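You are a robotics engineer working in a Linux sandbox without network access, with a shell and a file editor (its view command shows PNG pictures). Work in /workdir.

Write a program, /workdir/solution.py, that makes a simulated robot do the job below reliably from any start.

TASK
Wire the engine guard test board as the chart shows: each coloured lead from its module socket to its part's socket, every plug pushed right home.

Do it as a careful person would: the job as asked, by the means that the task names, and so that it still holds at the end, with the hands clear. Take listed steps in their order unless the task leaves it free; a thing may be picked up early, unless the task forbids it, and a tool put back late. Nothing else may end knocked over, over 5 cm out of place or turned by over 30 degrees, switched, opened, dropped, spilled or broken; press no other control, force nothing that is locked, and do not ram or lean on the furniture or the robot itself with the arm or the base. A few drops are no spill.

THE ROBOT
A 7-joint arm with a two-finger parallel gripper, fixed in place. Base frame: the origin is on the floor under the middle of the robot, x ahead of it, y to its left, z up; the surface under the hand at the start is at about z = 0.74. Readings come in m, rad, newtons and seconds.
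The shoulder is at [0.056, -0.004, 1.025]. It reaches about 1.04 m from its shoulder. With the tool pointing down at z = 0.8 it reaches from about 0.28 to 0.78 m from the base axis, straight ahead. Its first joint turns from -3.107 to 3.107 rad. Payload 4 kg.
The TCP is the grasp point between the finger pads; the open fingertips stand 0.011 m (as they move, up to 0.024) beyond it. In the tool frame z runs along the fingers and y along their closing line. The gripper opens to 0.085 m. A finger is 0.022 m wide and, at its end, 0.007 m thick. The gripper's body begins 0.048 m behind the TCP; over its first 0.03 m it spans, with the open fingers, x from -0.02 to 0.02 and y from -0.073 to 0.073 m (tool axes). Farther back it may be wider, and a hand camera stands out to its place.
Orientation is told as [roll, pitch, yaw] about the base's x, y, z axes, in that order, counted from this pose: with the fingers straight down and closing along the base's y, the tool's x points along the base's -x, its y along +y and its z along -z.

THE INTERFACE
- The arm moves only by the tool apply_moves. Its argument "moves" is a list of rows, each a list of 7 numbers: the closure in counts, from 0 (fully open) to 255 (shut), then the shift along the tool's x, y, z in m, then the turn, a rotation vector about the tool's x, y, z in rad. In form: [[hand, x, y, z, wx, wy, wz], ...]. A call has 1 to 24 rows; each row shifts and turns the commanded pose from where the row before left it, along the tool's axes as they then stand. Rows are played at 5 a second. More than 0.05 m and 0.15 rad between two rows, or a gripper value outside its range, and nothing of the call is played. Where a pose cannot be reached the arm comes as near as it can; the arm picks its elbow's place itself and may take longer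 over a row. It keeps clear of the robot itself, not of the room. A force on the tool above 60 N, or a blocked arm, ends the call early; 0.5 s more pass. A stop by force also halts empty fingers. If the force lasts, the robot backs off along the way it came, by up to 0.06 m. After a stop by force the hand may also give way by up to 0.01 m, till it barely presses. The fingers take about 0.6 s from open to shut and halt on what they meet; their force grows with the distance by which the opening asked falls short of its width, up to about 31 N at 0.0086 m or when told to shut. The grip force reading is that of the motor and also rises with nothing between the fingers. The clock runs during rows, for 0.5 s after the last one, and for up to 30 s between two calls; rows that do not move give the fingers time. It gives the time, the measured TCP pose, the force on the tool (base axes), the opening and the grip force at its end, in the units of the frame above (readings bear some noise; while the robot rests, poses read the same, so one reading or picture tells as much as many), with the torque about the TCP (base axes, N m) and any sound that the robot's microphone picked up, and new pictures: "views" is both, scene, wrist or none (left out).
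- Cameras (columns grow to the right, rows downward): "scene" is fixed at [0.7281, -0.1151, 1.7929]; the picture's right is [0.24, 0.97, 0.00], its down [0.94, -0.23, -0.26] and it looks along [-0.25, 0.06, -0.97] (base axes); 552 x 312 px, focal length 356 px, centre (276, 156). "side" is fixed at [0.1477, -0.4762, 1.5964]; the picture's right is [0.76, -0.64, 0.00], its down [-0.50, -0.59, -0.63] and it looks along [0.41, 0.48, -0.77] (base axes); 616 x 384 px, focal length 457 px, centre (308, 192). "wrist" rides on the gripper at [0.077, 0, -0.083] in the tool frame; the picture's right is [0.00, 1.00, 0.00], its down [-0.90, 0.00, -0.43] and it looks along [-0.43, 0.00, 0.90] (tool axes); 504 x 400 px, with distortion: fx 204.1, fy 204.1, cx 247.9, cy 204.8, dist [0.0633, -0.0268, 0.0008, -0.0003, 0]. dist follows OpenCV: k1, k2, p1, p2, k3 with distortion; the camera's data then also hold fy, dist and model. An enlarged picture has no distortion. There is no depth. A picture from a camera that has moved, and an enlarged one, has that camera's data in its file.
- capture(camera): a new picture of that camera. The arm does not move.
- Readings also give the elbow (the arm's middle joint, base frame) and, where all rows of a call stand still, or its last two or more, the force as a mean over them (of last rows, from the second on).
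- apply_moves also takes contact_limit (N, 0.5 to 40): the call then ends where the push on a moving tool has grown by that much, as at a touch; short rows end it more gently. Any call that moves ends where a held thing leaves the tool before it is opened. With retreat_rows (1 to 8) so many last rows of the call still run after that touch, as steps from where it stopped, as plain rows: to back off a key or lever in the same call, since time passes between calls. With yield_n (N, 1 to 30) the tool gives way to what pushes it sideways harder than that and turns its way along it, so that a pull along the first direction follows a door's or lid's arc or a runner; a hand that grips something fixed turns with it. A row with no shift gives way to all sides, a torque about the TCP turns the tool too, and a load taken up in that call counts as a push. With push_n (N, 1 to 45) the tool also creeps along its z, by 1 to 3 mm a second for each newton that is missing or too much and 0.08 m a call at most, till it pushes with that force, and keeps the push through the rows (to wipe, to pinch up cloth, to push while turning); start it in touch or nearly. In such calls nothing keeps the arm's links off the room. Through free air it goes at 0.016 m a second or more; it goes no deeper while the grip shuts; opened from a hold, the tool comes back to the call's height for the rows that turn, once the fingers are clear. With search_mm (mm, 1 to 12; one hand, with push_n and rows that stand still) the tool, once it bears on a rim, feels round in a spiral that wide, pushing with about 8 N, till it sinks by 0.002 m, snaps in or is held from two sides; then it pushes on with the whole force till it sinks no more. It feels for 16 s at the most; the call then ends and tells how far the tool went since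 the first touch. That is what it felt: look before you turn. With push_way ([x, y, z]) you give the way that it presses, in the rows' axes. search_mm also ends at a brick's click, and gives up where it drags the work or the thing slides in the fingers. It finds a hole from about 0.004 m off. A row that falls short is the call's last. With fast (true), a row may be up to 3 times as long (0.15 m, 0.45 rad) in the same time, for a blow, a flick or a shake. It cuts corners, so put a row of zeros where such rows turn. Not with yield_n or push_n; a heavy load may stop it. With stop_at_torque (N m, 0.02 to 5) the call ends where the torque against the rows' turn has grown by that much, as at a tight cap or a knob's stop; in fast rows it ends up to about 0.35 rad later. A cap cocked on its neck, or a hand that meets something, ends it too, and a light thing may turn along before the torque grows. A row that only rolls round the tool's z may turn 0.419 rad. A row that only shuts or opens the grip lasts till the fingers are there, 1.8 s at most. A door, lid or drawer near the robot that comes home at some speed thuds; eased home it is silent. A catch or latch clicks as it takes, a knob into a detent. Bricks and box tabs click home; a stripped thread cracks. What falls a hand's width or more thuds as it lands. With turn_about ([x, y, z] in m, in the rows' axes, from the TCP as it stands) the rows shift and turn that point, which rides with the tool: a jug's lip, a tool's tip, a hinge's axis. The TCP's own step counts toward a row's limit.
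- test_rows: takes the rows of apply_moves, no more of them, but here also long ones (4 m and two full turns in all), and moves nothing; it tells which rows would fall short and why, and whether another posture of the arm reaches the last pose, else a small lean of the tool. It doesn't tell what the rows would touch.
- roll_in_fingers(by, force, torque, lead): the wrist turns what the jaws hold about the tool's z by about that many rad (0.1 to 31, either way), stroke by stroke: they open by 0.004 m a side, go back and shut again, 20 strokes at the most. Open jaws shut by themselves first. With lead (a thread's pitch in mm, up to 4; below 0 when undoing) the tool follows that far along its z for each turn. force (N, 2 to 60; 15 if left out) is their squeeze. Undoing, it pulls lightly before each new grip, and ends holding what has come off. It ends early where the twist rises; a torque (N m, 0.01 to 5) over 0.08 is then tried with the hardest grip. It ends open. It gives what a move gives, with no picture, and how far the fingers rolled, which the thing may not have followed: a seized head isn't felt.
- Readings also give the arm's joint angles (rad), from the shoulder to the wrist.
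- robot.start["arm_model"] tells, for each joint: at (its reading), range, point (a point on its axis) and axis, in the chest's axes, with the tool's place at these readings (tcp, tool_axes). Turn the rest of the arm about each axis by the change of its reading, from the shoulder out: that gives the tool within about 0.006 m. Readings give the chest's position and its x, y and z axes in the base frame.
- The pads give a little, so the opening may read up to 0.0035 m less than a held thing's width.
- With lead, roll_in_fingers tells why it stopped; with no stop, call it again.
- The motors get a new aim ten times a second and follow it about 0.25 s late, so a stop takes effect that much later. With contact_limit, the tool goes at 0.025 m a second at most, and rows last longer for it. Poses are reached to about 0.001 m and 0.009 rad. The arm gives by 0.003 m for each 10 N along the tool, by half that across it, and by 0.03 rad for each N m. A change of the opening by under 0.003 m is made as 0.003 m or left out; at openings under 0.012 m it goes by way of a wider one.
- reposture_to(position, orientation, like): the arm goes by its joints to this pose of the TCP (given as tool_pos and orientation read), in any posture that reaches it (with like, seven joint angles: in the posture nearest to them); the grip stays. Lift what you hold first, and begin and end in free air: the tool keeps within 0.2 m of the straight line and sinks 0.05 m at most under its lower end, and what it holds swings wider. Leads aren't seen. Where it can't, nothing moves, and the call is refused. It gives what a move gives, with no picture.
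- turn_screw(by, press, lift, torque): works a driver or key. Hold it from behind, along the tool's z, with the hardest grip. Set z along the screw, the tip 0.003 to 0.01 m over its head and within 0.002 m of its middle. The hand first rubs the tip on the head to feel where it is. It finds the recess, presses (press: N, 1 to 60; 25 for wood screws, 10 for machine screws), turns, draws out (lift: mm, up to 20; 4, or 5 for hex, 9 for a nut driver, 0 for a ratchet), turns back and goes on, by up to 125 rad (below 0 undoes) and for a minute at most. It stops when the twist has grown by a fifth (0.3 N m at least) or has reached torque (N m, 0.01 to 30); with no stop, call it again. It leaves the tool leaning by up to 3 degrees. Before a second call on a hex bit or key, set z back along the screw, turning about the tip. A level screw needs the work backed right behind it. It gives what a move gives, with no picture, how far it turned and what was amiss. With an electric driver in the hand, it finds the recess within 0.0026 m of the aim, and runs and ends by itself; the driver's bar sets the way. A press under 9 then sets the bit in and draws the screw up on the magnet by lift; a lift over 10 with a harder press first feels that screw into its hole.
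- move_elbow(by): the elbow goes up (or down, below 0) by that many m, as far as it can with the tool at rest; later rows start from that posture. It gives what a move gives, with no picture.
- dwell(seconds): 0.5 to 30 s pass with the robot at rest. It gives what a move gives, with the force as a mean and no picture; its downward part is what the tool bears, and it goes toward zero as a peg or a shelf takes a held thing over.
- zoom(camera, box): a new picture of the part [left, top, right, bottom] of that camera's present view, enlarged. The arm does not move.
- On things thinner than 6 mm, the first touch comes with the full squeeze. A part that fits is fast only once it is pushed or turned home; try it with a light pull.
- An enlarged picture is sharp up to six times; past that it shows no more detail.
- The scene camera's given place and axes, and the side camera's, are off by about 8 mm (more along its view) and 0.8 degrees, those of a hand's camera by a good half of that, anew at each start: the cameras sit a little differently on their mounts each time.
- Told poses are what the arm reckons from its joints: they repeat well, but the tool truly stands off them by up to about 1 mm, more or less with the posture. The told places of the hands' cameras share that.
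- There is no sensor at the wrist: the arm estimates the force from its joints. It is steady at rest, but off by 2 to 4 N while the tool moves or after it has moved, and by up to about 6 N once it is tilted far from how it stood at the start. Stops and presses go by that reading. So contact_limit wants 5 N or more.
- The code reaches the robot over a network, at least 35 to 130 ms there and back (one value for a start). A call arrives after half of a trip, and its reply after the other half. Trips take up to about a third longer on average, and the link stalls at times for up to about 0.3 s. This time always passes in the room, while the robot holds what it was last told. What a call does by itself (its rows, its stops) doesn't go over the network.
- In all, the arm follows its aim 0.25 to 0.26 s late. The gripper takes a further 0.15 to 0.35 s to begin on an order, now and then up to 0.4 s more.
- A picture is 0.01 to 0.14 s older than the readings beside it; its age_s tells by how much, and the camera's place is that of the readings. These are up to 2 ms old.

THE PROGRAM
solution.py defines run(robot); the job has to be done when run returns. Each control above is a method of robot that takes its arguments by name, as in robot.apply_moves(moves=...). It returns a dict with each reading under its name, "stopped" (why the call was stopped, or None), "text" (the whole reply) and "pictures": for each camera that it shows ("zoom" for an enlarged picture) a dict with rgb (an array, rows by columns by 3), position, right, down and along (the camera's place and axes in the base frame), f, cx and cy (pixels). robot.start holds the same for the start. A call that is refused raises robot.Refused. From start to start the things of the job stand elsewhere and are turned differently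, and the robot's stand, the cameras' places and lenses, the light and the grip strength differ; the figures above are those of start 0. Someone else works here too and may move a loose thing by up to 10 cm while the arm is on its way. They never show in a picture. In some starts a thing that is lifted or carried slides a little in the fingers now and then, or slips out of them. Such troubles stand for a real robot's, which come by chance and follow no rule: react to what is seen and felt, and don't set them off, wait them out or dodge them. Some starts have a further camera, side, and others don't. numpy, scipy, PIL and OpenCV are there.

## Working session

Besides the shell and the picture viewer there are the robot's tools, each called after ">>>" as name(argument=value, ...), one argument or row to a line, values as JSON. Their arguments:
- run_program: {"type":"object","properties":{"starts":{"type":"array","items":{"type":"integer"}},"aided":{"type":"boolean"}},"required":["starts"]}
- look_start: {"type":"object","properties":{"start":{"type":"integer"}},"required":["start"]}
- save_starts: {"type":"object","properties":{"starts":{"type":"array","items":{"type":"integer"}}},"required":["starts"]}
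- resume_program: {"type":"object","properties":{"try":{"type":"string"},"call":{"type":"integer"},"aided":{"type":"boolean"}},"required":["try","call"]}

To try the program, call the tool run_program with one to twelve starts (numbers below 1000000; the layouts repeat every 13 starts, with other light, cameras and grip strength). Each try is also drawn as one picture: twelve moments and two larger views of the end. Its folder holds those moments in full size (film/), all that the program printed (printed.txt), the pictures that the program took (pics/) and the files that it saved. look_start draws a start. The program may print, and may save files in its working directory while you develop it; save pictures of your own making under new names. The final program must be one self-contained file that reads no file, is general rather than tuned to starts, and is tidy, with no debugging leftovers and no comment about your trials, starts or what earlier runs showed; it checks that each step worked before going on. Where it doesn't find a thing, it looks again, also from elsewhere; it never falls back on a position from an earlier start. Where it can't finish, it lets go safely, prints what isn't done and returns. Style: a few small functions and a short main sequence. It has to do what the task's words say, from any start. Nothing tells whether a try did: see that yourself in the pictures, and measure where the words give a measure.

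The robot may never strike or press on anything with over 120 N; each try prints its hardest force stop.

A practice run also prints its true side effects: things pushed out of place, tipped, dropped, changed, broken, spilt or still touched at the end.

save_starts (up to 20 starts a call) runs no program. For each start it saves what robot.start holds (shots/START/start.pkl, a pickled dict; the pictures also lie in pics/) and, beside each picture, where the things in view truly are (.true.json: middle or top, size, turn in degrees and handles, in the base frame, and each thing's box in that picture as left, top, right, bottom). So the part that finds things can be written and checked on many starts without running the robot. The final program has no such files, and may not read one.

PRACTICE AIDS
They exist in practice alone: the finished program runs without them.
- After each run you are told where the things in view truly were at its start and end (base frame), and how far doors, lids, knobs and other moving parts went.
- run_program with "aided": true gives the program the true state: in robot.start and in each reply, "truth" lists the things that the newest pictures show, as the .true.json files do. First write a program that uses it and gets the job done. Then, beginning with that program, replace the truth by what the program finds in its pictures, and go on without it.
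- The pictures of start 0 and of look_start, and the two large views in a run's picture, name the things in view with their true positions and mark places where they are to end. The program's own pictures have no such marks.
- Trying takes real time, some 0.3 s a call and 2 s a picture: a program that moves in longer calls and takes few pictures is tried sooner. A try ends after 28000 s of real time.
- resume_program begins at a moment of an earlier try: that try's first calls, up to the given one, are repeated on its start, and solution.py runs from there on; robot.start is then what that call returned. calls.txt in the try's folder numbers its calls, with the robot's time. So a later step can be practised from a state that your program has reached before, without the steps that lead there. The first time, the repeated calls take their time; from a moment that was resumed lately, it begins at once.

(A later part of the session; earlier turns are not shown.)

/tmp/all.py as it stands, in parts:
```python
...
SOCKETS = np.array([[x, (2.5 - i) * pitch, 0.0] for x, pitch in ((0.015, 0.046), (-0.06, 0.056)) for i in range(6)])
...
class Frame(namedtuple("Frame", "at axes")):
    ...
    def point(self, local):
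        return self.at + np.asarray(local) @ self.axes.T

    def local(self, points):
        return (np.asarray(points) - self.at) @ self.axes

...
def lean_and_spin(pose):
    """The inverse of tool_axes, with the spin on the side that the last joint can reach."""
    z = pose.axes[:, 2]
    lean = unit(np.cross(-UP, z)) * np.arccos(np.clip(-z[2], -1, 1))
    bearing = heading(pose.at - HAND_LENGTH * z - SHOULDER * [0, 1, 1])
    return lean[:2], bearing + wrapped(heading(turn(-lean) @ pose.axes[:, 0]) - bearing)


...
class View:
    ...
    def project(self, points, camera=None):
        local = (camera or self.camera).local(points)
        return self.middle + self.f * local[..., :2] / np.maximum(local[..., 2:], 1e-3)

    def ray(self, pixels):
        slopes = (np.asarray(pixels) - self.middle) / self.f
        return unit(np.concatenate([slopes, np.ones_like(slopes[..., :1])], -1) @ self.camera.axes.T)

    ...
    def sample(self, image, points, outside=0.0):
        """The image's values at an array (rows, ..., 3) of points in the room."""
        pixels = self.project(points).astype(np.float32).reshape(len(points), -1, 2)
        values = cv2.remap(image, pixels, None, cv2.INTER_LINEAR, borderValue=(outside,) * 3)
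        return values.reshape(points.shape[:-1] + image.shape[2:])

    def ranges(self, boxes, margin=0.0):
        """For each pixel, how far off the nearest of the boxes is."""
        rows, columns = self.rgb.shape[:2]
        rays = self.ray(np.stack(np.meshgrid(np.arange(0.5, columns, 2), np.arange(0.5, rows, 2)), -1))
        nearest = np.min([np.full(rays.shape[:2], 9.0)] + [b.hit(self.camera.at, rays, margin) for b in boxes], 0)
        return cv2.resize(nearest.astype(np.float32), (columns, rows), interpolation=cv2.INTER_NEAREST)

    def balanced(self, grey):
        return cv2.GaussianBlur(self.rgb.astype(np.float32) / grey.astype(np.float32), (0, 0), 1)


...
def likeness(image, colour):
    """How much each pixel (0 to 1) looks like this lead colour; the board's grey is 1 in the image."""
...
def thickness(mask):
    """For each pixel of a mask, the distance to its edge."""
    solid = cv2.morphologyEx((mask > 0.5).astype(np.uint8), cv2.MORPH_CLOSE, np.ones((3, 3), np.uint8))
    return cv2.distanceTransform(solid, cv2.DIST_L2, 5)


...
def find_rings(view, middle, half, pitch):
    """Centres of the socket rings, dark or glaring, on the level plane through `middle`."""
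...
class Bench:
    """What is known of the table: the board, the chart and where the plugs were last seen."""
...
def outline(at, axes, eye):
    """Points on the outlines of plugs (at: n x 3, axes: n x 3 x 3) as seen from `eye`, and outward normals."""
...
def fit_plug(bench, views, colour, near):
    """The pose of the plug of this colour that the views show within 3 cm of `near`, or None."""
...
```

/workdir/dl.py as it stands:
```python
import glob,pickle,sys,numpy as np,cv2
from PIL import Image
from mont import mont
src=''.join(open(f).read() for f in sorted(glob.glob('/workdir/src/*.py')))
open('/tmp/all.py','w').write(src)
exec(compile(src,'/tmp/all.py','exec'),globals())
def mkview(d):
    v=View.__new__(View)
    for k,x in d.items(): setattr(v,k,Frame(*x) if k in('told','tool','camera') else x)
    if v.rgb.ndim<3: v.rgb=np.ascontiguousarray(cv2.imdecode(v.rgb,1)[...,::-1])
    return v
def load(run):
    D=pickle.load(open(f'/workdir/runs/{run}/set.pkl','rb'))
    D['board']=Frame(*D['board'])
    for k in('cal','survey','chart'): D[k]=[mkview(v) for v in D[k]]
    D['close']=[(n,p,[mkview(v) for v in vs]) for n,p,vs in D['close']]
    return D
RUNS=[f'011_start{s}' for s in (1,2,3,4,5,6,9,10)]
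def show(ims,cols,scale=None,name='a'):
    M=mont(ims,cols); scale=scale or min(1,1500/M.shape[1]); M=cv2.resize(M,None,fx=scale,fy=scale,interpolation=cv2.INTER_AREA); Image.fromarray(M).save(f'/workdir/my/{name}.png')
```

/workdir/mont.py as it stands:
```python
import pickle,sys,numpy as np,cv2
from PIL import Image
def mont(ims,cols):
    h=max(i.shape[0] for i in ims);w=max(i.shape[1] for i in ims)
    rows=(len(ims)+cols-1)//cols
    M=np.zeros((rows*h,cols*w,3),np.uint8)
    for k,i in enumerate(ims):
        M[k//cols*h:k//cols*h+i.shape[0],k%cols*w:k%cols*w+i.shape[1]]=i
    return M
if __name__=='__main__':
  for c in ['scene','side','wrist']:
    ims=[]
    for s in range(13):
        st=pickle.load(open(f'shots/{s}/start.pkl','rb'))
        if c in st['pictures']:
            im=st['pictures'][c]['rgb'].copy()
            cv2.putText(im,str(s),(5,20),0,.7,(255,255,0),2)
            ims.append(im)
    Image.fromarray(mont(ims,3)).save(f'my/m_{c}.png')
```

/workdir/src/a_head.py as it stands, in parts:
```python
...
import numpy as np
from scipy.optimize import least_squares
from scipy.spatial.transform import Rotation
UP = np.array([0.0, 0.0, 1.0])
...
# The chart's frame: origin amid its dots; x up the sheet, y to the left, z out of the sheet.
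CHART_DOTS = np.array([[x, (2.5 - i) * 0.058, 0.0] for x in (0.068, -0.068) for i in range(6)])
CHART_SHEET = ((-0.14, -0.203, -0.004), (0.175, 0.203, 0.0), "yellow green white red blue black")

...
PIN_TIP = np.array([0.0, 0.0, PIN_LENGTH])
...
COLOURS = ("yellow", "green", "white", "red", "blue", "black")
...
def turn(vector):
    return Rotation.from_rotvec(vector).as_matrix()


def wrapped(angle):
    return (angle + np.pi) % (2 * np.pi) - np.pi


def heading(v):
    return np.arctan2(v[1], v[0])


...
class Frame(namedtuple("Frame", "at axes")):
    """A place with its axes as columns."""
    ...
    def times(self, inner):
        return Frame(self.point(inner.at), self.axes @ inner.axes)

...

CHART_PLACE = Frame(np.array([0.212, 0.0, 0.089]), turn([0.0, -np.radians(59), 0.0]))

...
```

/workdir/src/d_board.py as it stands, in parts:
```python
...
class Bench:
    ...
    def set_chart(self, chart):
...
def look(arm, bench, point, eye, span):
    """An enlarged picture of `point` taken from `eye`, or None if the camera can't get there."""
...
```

View /workdir/my/a.png

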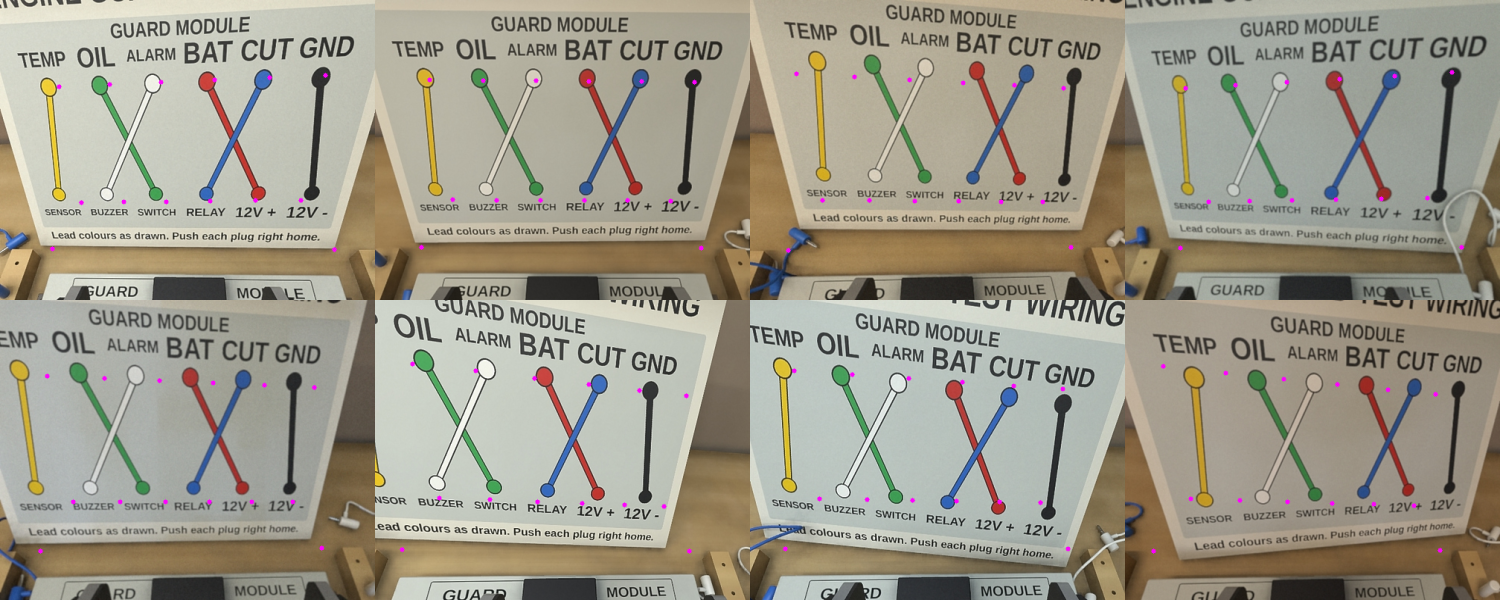

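```bash
cd /workdir && python - <<'E'
from dl import *
np.set_printoptions(suppress=True,linewidth=170)
def tri(vs,px):
    A=sum(np.eye(3)-np.outer(v.ray(p),v.ray(p)) for v,p in zip(vs,px)); b=sum((np.eye(3)-np.outer(v.ray(p),v.ray(p)))@v.camera.at for v,p in zip(vs,px)); return np.linalg.solve(A,b)
for r in RUNS[:3]:
    D=load(r); B=Bench(D['board'],D['cal']); P={}
    for c in ('yellow','green','red','blue'):
        px=[]
        for v in D['chart']:
            t=cv2.GaussianBlur(thickness(likeness(v.balanced(B.grey),c)),(0,0),2.5)
            g=v.ranges([B.fixtures[-1]],.02)<9; t*=g; t[int(v.project(B.chart.point([-.1,0,0]))[1]):]=0; e=[]
            for k in range(2):
                i,j=np.unravel_index(t.argmax(),t.shape); e.append(np.array([j,i],float)); cv2.circle(t,(int(j),int(i)),60,0,-1)
            px.append(sorted(e,key=lambda p:p[1]))
        P[c]=[D['board'].local(tri(D['chart'],[p[k] for p in px])) for k in (0,1)]
        print(r[4:],c,np.round(np.array(P[c])*1000).tolist())
for r in RUNS:
    D=load(r); b=D['board']; o=[]
    for v in D['cal']:
        R=find_rings(v,b.point(SOCKETS.mean(0)),(.17,.17),.0004); e=[]
        for q in R:
            g=b.point(SOCKETS)-q; k=np.linalg.norm(g,axis=1).argmin()
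            if np.linalg.norm(g[k])<.01: e.append(g[k])
        o.append(f"{len(e)}:{np.round(np.mean(e,0)[:2]*1000,1)} sp{lean_and_spin(v.tool)[1]:.1f}" if e else '0')
    print(r[4:],*o)
E
```

```text
start1 yellow [[256.0, 163.0, 132.0], [183.0, 174.0, 42.0]]
start1 green [[243.0, 97.0, 149.0], [181.0, 43.0, 43.0]]
start1 red [[-173.0, 53.0, 400.0], [94.0, 2.0, 184.0]]
start1 blue [[-174.0, 70.0, 400.0], [203.0, -23.0, 23.0]]
start2 yellow [[246.0, 148.0, 149.0], [187.0, 166.0, 41.0]]
start2 green [[249.0, 91.0, 148.0], [188.0, 35.0, 42.0]]
start2 red [[-165.0, 58.0, 396.0], [100.0, -2.0, 184.0]]
start2 blue [[-168.0, 74.0, 398.0], [-264.0, 43.0, 583.0]]
start3 yellow [[273.0, 130.0, 149.0], [211.0, 147.0, 43.0]]
start3 green [[272.0, 72.0, 149.0], [209.0, 17.0, 43.0]]
start3 red [[-162.0, 66.0, 389.0], [104.0, -8.0, 188.0]]
start3 blue [[-168.0, 84.0, 392.0], [-415.0, 83.0, 706.0]]
start1 9:[-0. -0.] sp-0.0 8:[-0.1  0. ] sp-0.0 8:[-0.1  0.2] sp1.5 8:[-0.1  0.1] sp1.5 11:[ 0.2 -0. ] sp2.3 12:[-0.1 -0.1] sp-0.0 8:[-0.  -0.1] sp-1.5 9:[0.2 0.1] sp-1.5
start2 8:[-0. -0.] sp-0.0 8:[0. 0.] sp0.0 8:[-0.   0.1] sp1.5 8:[ 0.1 -0.1] sp1.5 10:[-0.  0.] sp2.3 10:[0.1 0. ] sp0.0 8:[ 0.1 -0. ] sp-1.5 8:[-0. -0.] sp-1.5
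start3 8:[0.1 0.1] sp-0.0 8:[-0.  -0.1] sp-0.0 8:[ 0.1 -0.3] sp1.5 9:[-0.   0.1] sp1.5 10:[ 0.  -0.1] sp2.3 10:[0.2 0.4] sp0.0 8:[-0.1 -0.3] sp-1.5 8:[-0.3  0.2] sp-1.5
start4 8:[-0.1  0.1] sp-0.0 8:[0.  0.1] sp-0.0 8:[-0. -0.] sp1.5 8:[ 0.3 -0. ] sp1.5 10:[-0.  -0.1] sp2.3 10:[0.1 0. ] sp0.0 8:[ 0.1 -0.2] sp-1.5 8:[-0.3  0.1] sp-1.5
start5 8:[-0.1 -0.2] sp-0.0 8:[0.  0.1] sp-0.0 8:[-0.1 -0. ] sp1.5 8:[0.2 0. ] sp1.5 10:[-0.1  0.1] sp2.3 10:[-0.1  0.2] sp0.0 8:[ 0.2 -0.1] sp-1.5 8:[-0.1 -0.1] sp-1.5
start6 8:[ 0.1 -0. ] sp0.0 7:[ 0.1 -0. ] sp0.0 8:[-0.1  0. ] sp1.5 8:[-0.1 -0.1] sp1.5 10:[0.4 0.4] sp2.3 10:[-0.4 -0. ] sp0.0 8:[0.1 0. ] sp-1.5 8:[ 0.3 -0.3] sp-1.5
start9 8:[-0. -0.] sp0.0 8:[-0.1  0.1] sp0.0 8:[-0.1  0.1] sp1.5 8:[ 0.2 -0.1] sp1.5 11:[-0.1  0. ] sp2.3 12:[ 0.1 -0. ] sp0.0 8:[-0.1  0. ] sp-1.5 9:[ 0.1 -0.1] sp-1.5
start10 8:[-0.   0.4] sp-0.0 8:[-0.  -0.1] sp-0.0 8:[0.  0.3] sp1.5 8:[-0.  0.] sp1.5 10:[ 0.1 -0.1] sp2.3 10:[ 0.2 -0.9] sp0.0 8:[-0.  -0.1] sp-1.5 8:[-0.   0.3] sp-1.5
```

```bash
cd /workdir && python - <<'E'
s=open('src/a_head.py').read()
s=s.replace("CHART_DOTS = np.array([[x, (2.5 - i) * 0.058, 0.0] for x in (0.068, -0.068) for i in range(6)])","CHART_DOTS = np.array([[x, (2.5 - i) * pitch, 0.0] for x, pitch in ((0.0615, 0.0575), (-0.0615, 0.0655)) for i in range(6)])")
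s=s.replace("((-0.14, -0.203, -0.004), (0.175, 0.203, 0.0)","((-0.146, -0.203, -0.004), (0.168, 0.203, 0.0)")
s=s.replace("Frame(np.array([0.212, 0.0, 0.089]), turn([0.0, -np.radians(59), 0.0]))","Frame(np.array([0.22, 0.0, 0.096]), turn([0.0, -np.radians(60), 0.0]))")
s=s.replace("import least_squares","import least_squares, linear_sum_assignment")
open('src/a_head.py','w').write(s)
s=open('src/d_board.py').read()
s+='''def match_chart(bench, view):
    """The chart's frame and the colour of each of its dots, or None where the view leaves doubt."""
    image, painted = view.balanced(bench.grey), [c for c in COLOURS if c != "white"]
    blots = [thickness(likeness(image, colour)) for colour in painted]
    any_blot, rng = cv2.GaussianBlur(np.max(blots, 0), (0, 0), 2), np.random.default_rng(0)
    chart = bench.board.times(CHART_PLACE)
    for scale in (1.0, 0.2, 0.05):
        x, y, yaw = scale * rng.uniform(-1, 1, (3, 20000, 1)) * np.reshape([0.06, 0.1, 0.3], (3, 1, 1))
        at, axes = chart.at + np.hstack([x, y, 0 * x]), turn(yaw * UP) @ chart.axes
        dots = at[:, None] + CHART_DOTS @ axes.transpose(0, 2, 1)
        best = np.sum(view.sample(any_blot, dots) * np.linalg.norm(dots - view.camera.at, axis=-1), 1).argmax()
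        chart = Frame(at[best], axes[best])
    radii = np.array([view.sample(blot, dots[best][None])[0] for blot in blots]).T
    radii *= np.linalg.norm(dots[best] - view.camera.at, axis=1, keepdims=True) / view.f
    wiring = [painted[r.argmax()] if r.max() > 0.004 else "white" for r in radii]
    return (chart, wiring) if sorted(wiring[:6]) == sorted(wiring[6:]) == sorted(COLOURS) else None


def read_chart(arm, bench):
    """The lead colour that the chart shows for each socket, or None."""
    for eye in ((-0.07, 0.0, 0.3), (-0.08, 0.1, 0.26), (-0.08, -0.1, 0.26), (-0.14, 0.0, 0.24)):
        view = look(arm, bench, bench.chart.at, bench.board.point(eye), 0.58)
        found = view and match_chart(bench, view)
        if found:
            bench.set_chart(found[0])
            return found[1]
    return None


'''
open('src/d_board.py','w').write(s)
s=open('src/a_head.py').read()
s=s.replace("import least_squares, linear_sum_assignment","import least_squares")
open('src/a_head.py','w').write(s)
E
cat >> dl.py <<'E'
def bench_of(D):
    B=Bench(D['board'],D['cal'])
    for v in D['chart']:
        f=match_chart(B,v)
        if f: B.set_chart(f[0]); break
    return B
E
python - <<'E'
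from dl import *
for r in RUNS:
    D=load(r); B=Bench(D['board'],D['cal'])
    o=[]
    for v in D['chart']:
        f=match_chart(B,v)
        o.append(f and (np.round(D['board'].local(f[0].at)*1000)[:2].tolist(),round(np.degrees(heading(f[0].axes[:,1]))-90),''.join(c[0] if c!='black' else 'k' for c in f[1])))
    print(r[4:],*o)
E
cat > t_fit.py <<'E'
from dl import *
import time
def draw(v,plug,c=None):
    im=v.rgb.copy()
    P=outline(plug.at[None],plug.axes[None],v.camera.at)[0][0]
    for q in v.project(np.r_[P,plug.point([PIN_TIP])]): cv2.circle(im,(int(round(q[0]*4)),int(round(q[1]*4))),5,(255,0,255),-1,cv2.LINE_AA,2)
    q=np.clip(v.project(plug.point([0,0,-.005]) if c is None else c).astype(int)-[150,130],0,[im.shape[1]-300,im.shape[0]-260])
    return im[q[1]:q[1]+260,q[0]:q[0]+300]
def one(r):
    D=load(r); B=bench_of(D); o=[]; ims=[]; E=[]
    for n,p,vs in D['close']:
        t0=time.time()
        plug,ag=fit_plug(B,vs,n.split()[0],p+([.003,-.004,.003] if n!='white' else [0,0,0]))
        tilt=np.degrees(np.arccos(-plug.axes[2,2]))
        if n=='white':
            o.append(f"whi t{tilt:.0f} a{ag:.2f}"); bad='white' in sys.argv
        else:
            t=[t for t in D['truth'] if np.allclose(t['centre'],p)][0]
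            e=np.linalg.norm(plug.point([.005,0,-.005])-p)*1000
            yaw=np.degrees(wrapped(heading(plug.axes[:,0])-np.radians(t['yaw'])))
            o.append(f"{n[:3]}{'|' if t['tilt']<20 else '_'}{e:.1f} {tilt-t['tilt']:.0f} {yaw:.0f} a{ag:.2f}")
            bad=(e>2.5 or abs(tilt-t['tilt'])>4) and 'white' not in sys.argv; E.append((e,tilt-t['tilt'],yaw,ag))
        if bad: ims+=([draw(v,plug,p) for v in vs]+[np.zeros((260,300,3),np.uint8)]*4)[:4]
    return r[4:]+' '+', '.join(o),ims,E,time.time()-t0
if __name__=='__main__':
    import multiprocessing
    cv2.setNumThreads(1)
    R=multiprocessing.Pool(2).map(one,RUNS)
    for x in R: print(x[0])
    E=np.abs(np.concatenate([x[2] for x in R])); print('median',np.round(np.median(E,0),2),'90%',np.round(np.percentile(E,90,0),2),'t',R[0][3])
    ims=sum((x[1] for x in R),[]); print(len(ims)//4)
    k=int(sys.argv[1])*40 if sys.argv[1:] else 0
    if ims: show(ims[k:k+40],8)
E
export OMP_NUM_THREADS=1 OPENBLAS_NUM_THREADS=1; time python t_fit.py
```

```text
start1 ([211.0, 10.0], -1, 'ygwrbkywgbrk') None
start2 ([218.0, 3.0], 1, 'ygwrbkywgbrk') None
start3 ([239.0, -16.0], 0, 'ygwrbkywgbrk') ([239.0, -15.0], -1, 'ygwrbkywgbrk')
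start4 ([212.0, 9.0], -4, 'ygwrbkywgbrk') None
start5 ([221.0, 25.0], 1, 'ygwrbkywgbrk') None
start6 None None
start9 ([200.0, 14.0], -6, 'ygwrbkywgbrk') None
start10 ([215.0, -35.0], 6, 'ygwrbkywgbrk') None
start1 yel|1.2 3 -2 a0.46, red|1.2 3 0 a0.61, whi t10 a0.40, whi t25 a0.27, red_0.7 3 -3 a0.62, yel_1.2 5 -4 a0.67, gre_1.0 -1 -2 a0.60, gre_1.0 4 -3 a0.63, bla_0.9 1 -3 a0.31, bla_2.1 -31 -2 a0.35, blu|3.5 11 8 a0.39, blu_1.8 -2 -3 a0.58
start2 yel_0.8 2 -2 a0.64, whi t92 a0.66, whi t91 a0.71, red|0.4 2 -1 a0.56, red|0.3 2 -0 a0.58, yel_1.4 -1 -3 a0.58, blu_1.0 3 -3 a0.56, gre_0.5 2 -2 a0.65, bla_0.4 1 -3 a0.41, gre|1.6 5 5 a0.50, bla|53.9 90 -168 a0.38, blu|2.4 7 5 a0.44
start3 whi t96 a0.58, yel_0.9 3 -3 a0.63, yel|1.2 -2 -0 a0.52, red|0.7 0 -4 a0.51, whi t2 a0.47, red_1.5 -6 -2 a0.58, blu_3.1 -4 -2 a0.78, blu_1.4 -2 -3 a0.50, bla_1.1 3 6 a0.35, bla_32.1 -4 -159 a0.38, gre|1.4 3 -3 a0.61, gre_0.5 3 -3 a0.59
start4 whi t91 a0.54, whi t95 a0.47, yel|1.6 4 -1 a0.48, yel|1.5 4 -2 a0.50, red|1.0 2 -0 a0.59, red|1.0 2 -0 a0.58, bla_0.8 -1 -2 a0.37, gre|1.3 6 3 a0.53, gre|1.2 6 4 a0.50, bla|17.9 27 89 a0.09, blu|1.1 4 5 a0.47, blu_1.2 2 -3 a0.75
start5 whi t92 a0.53, yel_1.3 3 -2 a0.66, red|1.6 2 -2 a0.56, red|1.3 2 -1 a0.54, whi t3 a0.52, yel_1.4 -2 -3 a0.48, blu_1.4 5 -4 a0.59, gre_1.0 3 -1 a0.63, gre|1.9 6 4 a0.47, bla|13.6 39 -3 a0.27, bla|12.6 38 18 a0.27, blu_1.0 2 -2 a0.62
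start6 whi t93 a0.50, whi t91 a0.54, yel_1.4 -1 -2 a0.60, red|1.5 2 -2 a0.55, red_0.9 -1 -4 a0.41, yel_0.9 -2 -3 a0.48, gre_0.6 -0 -2 a0.63, gre_0.4 3 -4 a0.67, bla|17.8 54 -2 a0.24, bla|8.4 144 -179 a0.11, blu|3.1 9 3 a0.41, blu|2.1 8 6 a0.37
start9 whi t89 a0.53, whi t86 a0.47, red|0.7 2 2 a0.57, red|0.6 2 2 a0.62, yel_1.0 1 -2 a0.60, yel_0.2 3 -2 a0.63, gre_1.0 -2 -3 a0.58, gre_0.8 2 -3 a0.53, blu_0.6 3 -2 a0.54, bla_0.4 5 -2 a0.40, bla|10.8 31 -2 a0.29, blu_1.5 -3 -2 a0.63
start10 whi t90 a0.51, whi t90 a0.52, yel_2.3 -1 -2 a0.55, yel|1.0 3 0 a0.43, red|1.0 3 1 a0.48, red|1.6 1 0 a0.54, bla_1.7 2 -3 a0.38, gre_1.2 2 -2 a0.55, gre|2.2 5 4 a0.49, bla|16.1 40 1 a0.25, blu|3.2 4 -1 a0.44, blu_2.4 -0 -0 a0.61
median [1.25 2.82 2.48 0.54] 90% [ 8.66 27.75  5.27  0.63] t 0.9517831802368164
27
real	0m47.020s
user	1m30.950s
sys	0m0.575s
```

View /workdir/my/a.png

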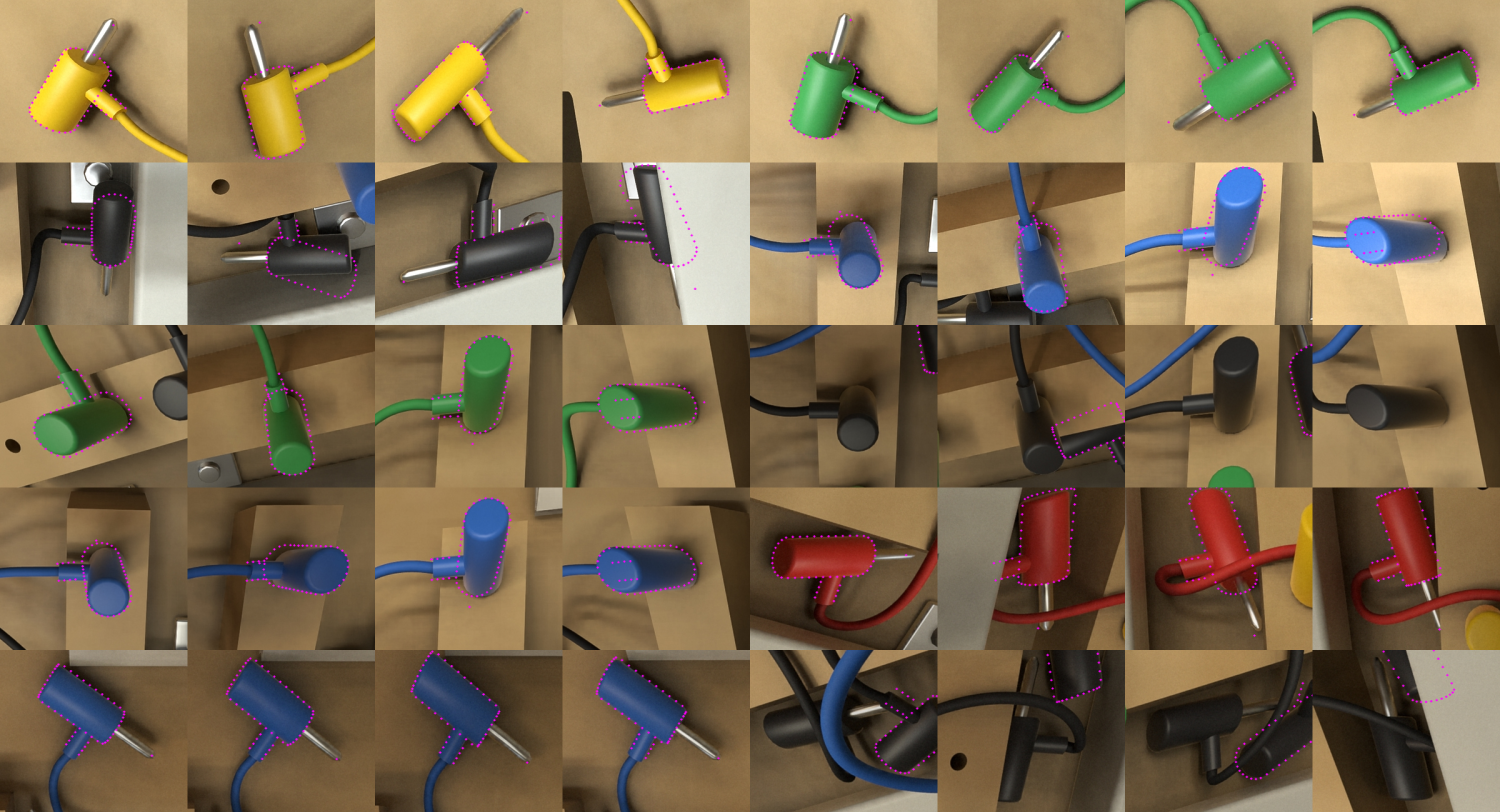

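```bash
cd /workdir; ls . src dev; wc -l src/*; cat src/a_head.py src/b_arm.py
```

```text
.:
dev
dl.py
e1.py
e2.py
explib.py
meas.py
mont.py
my
ov.py
ov2.py
pics
runs
shots
solution.py
src
start0
t_blob.py
t_fit.py
truth.py

dev:
e3.py
e4.py
e5.py
e6.py
lab.py

src:
a_head.py
b_arm.py
c_view.py
d_board.py
e_plug.py
  151 src/a_head.py
  137 src/b_arm.py
   72 src/c_view.py
  182 src/d_board.py
  149 src/e_plug.py
  691 total
"""Wires the engine guard test board as its chart shows."""
import functools
import itertools
from collections import namedtuple

import cv2
import numpy as np
from scipy.optimize import least_squares
from scipy.spatial.transform import Rotation

UP = np.array([0.0, 0.0, 1.0])
TOOL_DOWN = np.diag([-1.0, 1.0, -1.0])
SHOULDER = np.array([0.056, -0.004, 1.025])
UPPER_ARM, FOREARM, HAND_LENGTH = 0.421, 0.314, 0.310
TABLE_Z = 0.74
WIDE_OPEN = 0.085
PARKED = np.array([0.42, 0.0, 1.08])

# The board's frame: origin on its top, between the racks; x towards the chart, y to the left.
BOARD_HEIGHT = 0.03
SOCKETS = np.array([[x, (2.5 - i) * pitch, 0.0] for x, pitch in ((0.015, 0.046), (-0.06, 0.056)) for i in range(6)])
RING_RADIUS = 0.0081
RACK_HOLES = np.array([[0.042 * (i - 2.5), y, -0.005] for y in (0.232, -0.232) for i in range(6)])
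# Fixed things as (low corner, high corner, the lead colours that they could be mistaken for).
FIXTURES = [((-0.13, -0.18, -0.03), (0.09, 0.18, 0.0), "white"),
            ((0.051, -0.042, 0.0), (0.08, 0.042, 0.016), "black"),
            ((-0.126, 0.217, -0.03), (0.126, 0.247, -0.005), ""),
            ((-0.126, -0.247, -0.03), (0.126, -0.217, -0.005), "")]
FIXTURES += [((-0.108 - r, y - r, 0.0), (-0.108 + r, y + r, h), alike) for y, r, h, alike in (
    (0.14, 0.011, 0.03, "red yellow"), (0.084, 0.015, 0.018, "red yellow"), (0.028, 0.013, 0.026, "green white black"),
    (-0.028, 0.014, 0.024, "black white"), (-0.084, 0.009, 0.018, "red"), (-0.14, 0.009, 0.018, "black"))]
FIXTURES += [((x - 0.012, y - 0.011, -0.03), (x + 0.012, y + 0.011, -0.027), "white black")
             for x in (-0.1, 0.06) for y in (0.191, -0.191)]
TABLE = ((-0.42, -0.51, -0.1), (0.37, 0.6, -BOARD_HEIGHT), "")
SURROUNDINGS = [((-0.7, -0.7, 0), (0.7, -0.5, 1.0), ""), ((0.36, -0.7, 0), (0.7, 0.7, 1.0), ""),
                ((0.0, 0.44, 0), (0.7, 0.7, 0.01), "")]
SHELF = (0.11, 0.61)
MAP_HALF = 0.7

# The chart's frame: origin amid its dots; x up the sheet, y to the left, z out of the sheet.
CHART_DOTS = np.array([[x, (2.5 - i) * pitch, 0.0] for x, pitch in ((0.0615, 0.0575), (-0.0615, 0.0655)) for i in range(6)])
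CHART_SHEET = ((-0.146, -0.203, -0.004), (0.168, 0.203, 0.0), "yellow green white red blue black")

# A plug's frame: origin where the pin leaves the body; z along the pin, x along the cord's sleeve.
PLUG_RADIUS, PLUG_LENGTH, PIN_LENGTH = 0.007, 0.028, 0.018
SLEEVE_Z, SLEEVE_RADIUS, SLEEVE_END = -0.007, 0.003, 0.017
PLUG_MIDDLE = np.array([0.0, 0.0, -PLUG_LENGTH / 2])
PIN_TIP = np.array([0.0, 0.0, PIN_LENGTH])
CORD_LENGTH = 0.32

COLOURS = ("yellow", "green", "white", "red", "blue", "black")
HUES = {"yellow": (39.5, 65, 0.56), "green": (85, 170, 0.24), "red": (-25, 17, 0.48), "blue": (205, 245, 0.32)}


def unit(v):
    return v / np.maximum(np.linalg.norm(v, axis=-1, keepdims=True), 1e-12)


def turn(vector):
    return Rotation.from_rotvec(vector).as_matrix()


def wrapped(angle):
    return (angle + np.pi) % (2 * np.pi) - np.pi


def heading(v):
    return np.arctan2(v[1], v[0])


def level(angle):
    return np.array([np.cos(angle), np.sin(angle), 0.0])


class Frame(namedtuple("Frame", "at axes")):
    """A place with its axes as columns."""

    def point(self, local):
        return self.at + np.asarray(local) @ self.axes.T

    def local(self, points):
        return (np.asarray(points) - self.at) @ self.axes

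    def times(self, inner):
        return Frame(self.point(inner.at), self.axes @ inner.axes)

    def inverse(self):
        return Frame(-self.at @ self.axes, self.axes.T)

    def moved(self, shift):
        return Frame(self.at + shift, self.axes)

    def nudged(self, change):
        """Shifted by change[:3] and turned by change[3:], along its own axes."""
        return Frame(self.point(change[:3]), self.axes @ turn(change[3:]))

    def change_to(self, other):
        return np.r_[self.local(other.at), Rotation.from_matrix(self.axes.T @ other.axes).as_rotvec()]


CHART_PLACE = Frame(np.array([0.22, 0.0, 0.096]), turn([0.0, -np.radians(60), 0.0]))


class Box(namedtuple("Box", "frame low high alike", defaults=[""])):
    """A block between two corners in a frame."""

    def distance(self, points):
        local = self.frame.local(points)
        beyond = np.maximum(self.low - local, local - self.high)
        return np.linalg.norm(np.maximum(beyond, 0), axis=-1) + np.minimum(beyond.max(-1), 0)

    def hit(self, eye, rays, margin=0.0):
        """How far each ray goes till it meets the block."""
        start, slope = self.frame.local(eye), 1 / (rays @ self.frame.axes + 1e-12)
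        one, other = (self.low - start - margin) * slope, (self.high - start + margin) * slope
        enter, leave = np.minimum(one, other).max(-1), np.maximum(one, other).min(-1)
        return np.where((enter < leave) & (enter > 0), enter, np.inf)


def fingertip(width):
    """How far the fingertips stand beyond the TCP at this opening."""
    return np.sqrt(0.057 ** 2 - (width / 2 - 0.005) ** 2) - 0.033


def hand_boxes(tool, width):
    """The fingers, then the rest of the hand and the wrist."""
    tip, y = fingertip(width), width / 2
    finger = [((-0.011, y, tip - 0.008), (0.011, y + 0.008, tip)),
              ((-0.011, y, tip - 0.038), (0.011, y + 0.014, tip - 0.008)),
              ((-0.014, y - 0.002, tip - 0.05), (0.014, y + 0.03, tip - 0.038))]
    finger += [((a[0], -b[1], a[2]), (b[0], -a[1], b[2])) for a, b in finger]
    rest = [((-0.02, -0.06 - y / 3, -0.085), (0.02, 0.06 + y / 3, tip - 0.055)),
            ((-0.04, -0.04, -0.15), (0.04, 0.04, -0.088)), ((-0.056, -0.02, -0.12), (-0.036, 0.02, -0.078)),
            ((0.062, -0.015, -0.108), (0.094, 0.015, -0.078)), ((0.035, -0.045, -0.168), (0.08, 0.045, -0.138)),
            ((-0.046, -0.046, -0.36), (0.046, 0.046, -0.15))]
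    return [Box(tool, low, high) for low, high in finger + rest]


@functools.lru_cache
def hand_points(width):
    """Points on the fingers, and on the rest of the hand with a margin round it, in the tool's frame."""
    clouds = []
    for index, box in enumerate(hand_boxes(None, width)):
        margin, pitch = (0.0, 0.004) if index < 6 else (0.004, 0.012)
        low, high = np.array(box.low) - margin, np.array(box.high) + margin
        ticks = [np.linspace(a, b, int(np.ceil((b - a) / pitch)) + 1) for a, b in zip(low, high)]
        grid = np.stack(np.meshgrid(*ticks), -1).reshape(-1, 3)
        clouds.append(grid[(np.isclose(grid, low) | np.isclose(grid, high)).any(1)])
    return np.concatenate(clouds[:6]), np.concatenate(clouds[6:])


# ---------------------------------------------------------------- the arm

def tool_axes(lean, spin):
    """Tool axes for a lean (level rotation vector) and a spin (0: the camera stands on the far side)."""
    return turn([lean[0], lean[1], 0.0]) @ turn(UP * (spin + np.pi)) @ TOOL_DOWN


def lean_and_spin(pose):
    """The inverse of tool_axes, with the spin on the side that the last joint can reach."""
    z = pose.axes[:, 2]
    lean = unit(np.cross(-UP, z)) * np.arccos(np.clip(-z[2], -1, 1))
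    bearing = heading(pose.at - HAND_LENGTH * z - SHOULDER * [0, 1, 1])
    return lean[:2], bearing + wrapped(heading(turn(-lean) @ pose.axes[:, 0]) - bearing)


def posture(pose):
    """Joint angles with the elbow straight up, and the room left to the arm's limits (below 0: out of reach)."""
    wrist = pose.at - HAND_LENGTH * pose.axes[:, 2] - SHOULDER
    reach = np.linalg.norm(wrist)
    bend = np.arccos(np.clip((reach ** 2 - UPPER_ARM ** 2 - FOREARM ** 2) / (2 * UPPER_ARM * FOREARM), -1, 1))
    raised = np.arccos(wrist[2] / reach) - np.arctan2(FOREARM * np.sin(bend), UPPER_ARM + FOREARM * np.cos(bend))
    hand = (turn(UP * heading(wrist)) @ turn([0, raised + bend, 0])).T @ pose.axes
    twist, fold = np.arctan2(hand[1, 2], hand[0, 2]), np.arccos(np.clip(hand[2, 2], -1, 1))
    room = min(10 * (0.715 - reach), 2.45 - bend, 1.97 - fold, 4 * wrist[0] - 0.2)
    return [heading(wrist), raised, 0.0, bend, twist, fold, np.arctan2(hand[2, 1], hand[2, 0])], room


def leaning_poses(point, local, spin):
    """Tool poses in reach that have their point `local` at `point`, leaning more and more towards the robot."""
    for lean in np.arange(0.0, 1.2, 0.06):
        axes = tool_axes(-lean * level(heading(point) + np.pi / 2), spin)
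        pose = Frame(point - axes @ local, axes)
        if posture(pose)[1] > 0.05:
            yield pose


def path(poses, step):
    """Poses on straight lines from each of these to the next, beginning and ending gently."""
    between = []
    for start, end in zip(poses, poses[1:]):
        (lean0, spin0), (lean1, spin1) = lean_and_spin(start), lean_and_spin(end)
        swing = np.linalg.norm(lean1 - lean0) + abs(spin1 - spin0)
        count = int(np.ceil(max(np.linalg.norm(end.at - start.at) / step, swing / 0.14, 1e-3)))
        parts = np.cumsum(np.convolve(np.ones(count), np.ones(min(count, 3))))
        between += [Frame(start.at + t * (end.at - start.at),
                          tool_axes(lean0 + t * (lean1 - lean0), spin0 + t * (spin1 - spin0))) for t in parts / parts[-1]]
    return between


class Arm:
    """The robot with its newest reading."""

    def __init__(self, robot):
        self.robot, self.reading, self.closure = robot, robot.start, 0
        self.lens = robot.start["pictures"]["wrist"]
        self.told_mount = self.pose.inverse().times(camera_frame(self.lens))
        self.aim, self.mount_error = self.pose, np.zeros(6)

    @property
    def pose(self):
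        axes = Rotation.from_euler("xyz", self.reading["orientation"]).as_matrix() @ TOOL_DOWN
        return Frame(np.array(self.reading["tool_pos"]), axes)

    @property
    def width(self):
        return self.reading["gripper_width"]

    @property
    def force(self):
        return np.array(self.reading.get("mean force", self.reading["force"]))

    @property
    def mount(self):
        return self.told_mount.nudged(self.mount_error)

    def rows(self, poses):
        steps = [a.inverse().times(b) for a, b in zip([self.aim] + poses, poses)]
        return [[self.closure, *s.at.tolist(), *Rotation.from_matrix(s.axes).as_rotvec().tolist()] for s in steps]

    def play(self, poses, bearing=False, **options):
        """Moves through the poses; tells whether the last one was reached. The aim follows the readings,
        unless the tool is bearing on something."""
        for first in range(0, len(poses), 24):
            part = poses[first:first + 24]
            self.reading = self.robot.apply_moves(moves=self.rows(part), **options)
            if self.reading["stopped"] or "out of reach" in self.reading["text"]:
                self.aim = self.pose
                return False
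            gap = part[-1].change_to(self.pose)
            self.aim = part[-1].nudged(gap * (0 if bearing else 0.4 if np.linalg.norm(gap[:3]) < 0.0015 else 1))
        return True

    def go(self, *goals, step=0.045, rest=1, **options):
        return self.play(path([self.aim, *goals], step) + [goals[-1]] * rest, **options)

    def can(self, goals):
        """Whether the arm could go through these poses from where it stands."""
        poses = path([self.aim, *goals], 0.045)
        some = [poses[i] for i in np.unique(np.linspace(0, len(poses) - 1, 24).round().astype(int))]
        try:
            return "would fall short" not in self.robot.test_rows(moves=self.rows(some))
        except self.robot.Refused:
            return False

    def stay(self, rows=2, **options):
        return self.play([self.aim] * rows, **options)

    def open_to(self, width):
        self.closure = int(np.clip(round(255 - 3000 * width), 0, 255))
        self.stay()

    def repose(self, pose):
        """Goes to the pose by its joints, elbow up."""
        angles = Rotation.from_matrix(pose.axes @ TOOL_DOWN).as_euler("xyz")
        self.reading = self.robot.reposture_to(position=pose.at.tolist(), orientation=angles.tolist(),
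                                               like=[float(q) for q in posture(pose)[0]])
        self.aim = self.pose

    def zoom(self, point, span):
        """An enlarged wrist picture, `span` wide round `point`."""
        x, y, z = self.pose.times(self.mount).local(point)
        rows, columns = self.lens["rgb"].shape[:2]
        bulge = 1 + self.lens["dist"][0] * min((x * x + y * y) / z ** 2, 1)
        middle = np.array([self.lens["cx"], self.lens["cy"]]) + self.lens["f"] * bulge * np.array([x, y]) / z
        size = np.array([1.0, rows / columns]) * np.clip(self.lens["f"] * span / z, columns / 6, columns * 0.6)
        corner = np.clip(middle - size / 2, 0, [columns, rows] - size)
        reply = self.robot.zoom(camera="wrist", box=[int(n) for n in (*corner, *(corner + size))])
        return View(reply["pictures"]["zoom"], self.mount_error, self.pose, self.width)

    def viewing_poses(self, point, eye, span):
        """Tool poses with the camera at `eye` and `span` round `point` in its sight."""
        for spin in (0.0, 1.3, -1.3):
            for pose in leaning_poses(eye, self.mount.at, spin):
                x, y, z = pose.times(self.mount).local(point)
                if abs(x) + span / 2 < 1.15 * z and 0.4 * span - 0.95 * z < y < 0.2 * z:
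                    yield pose
```

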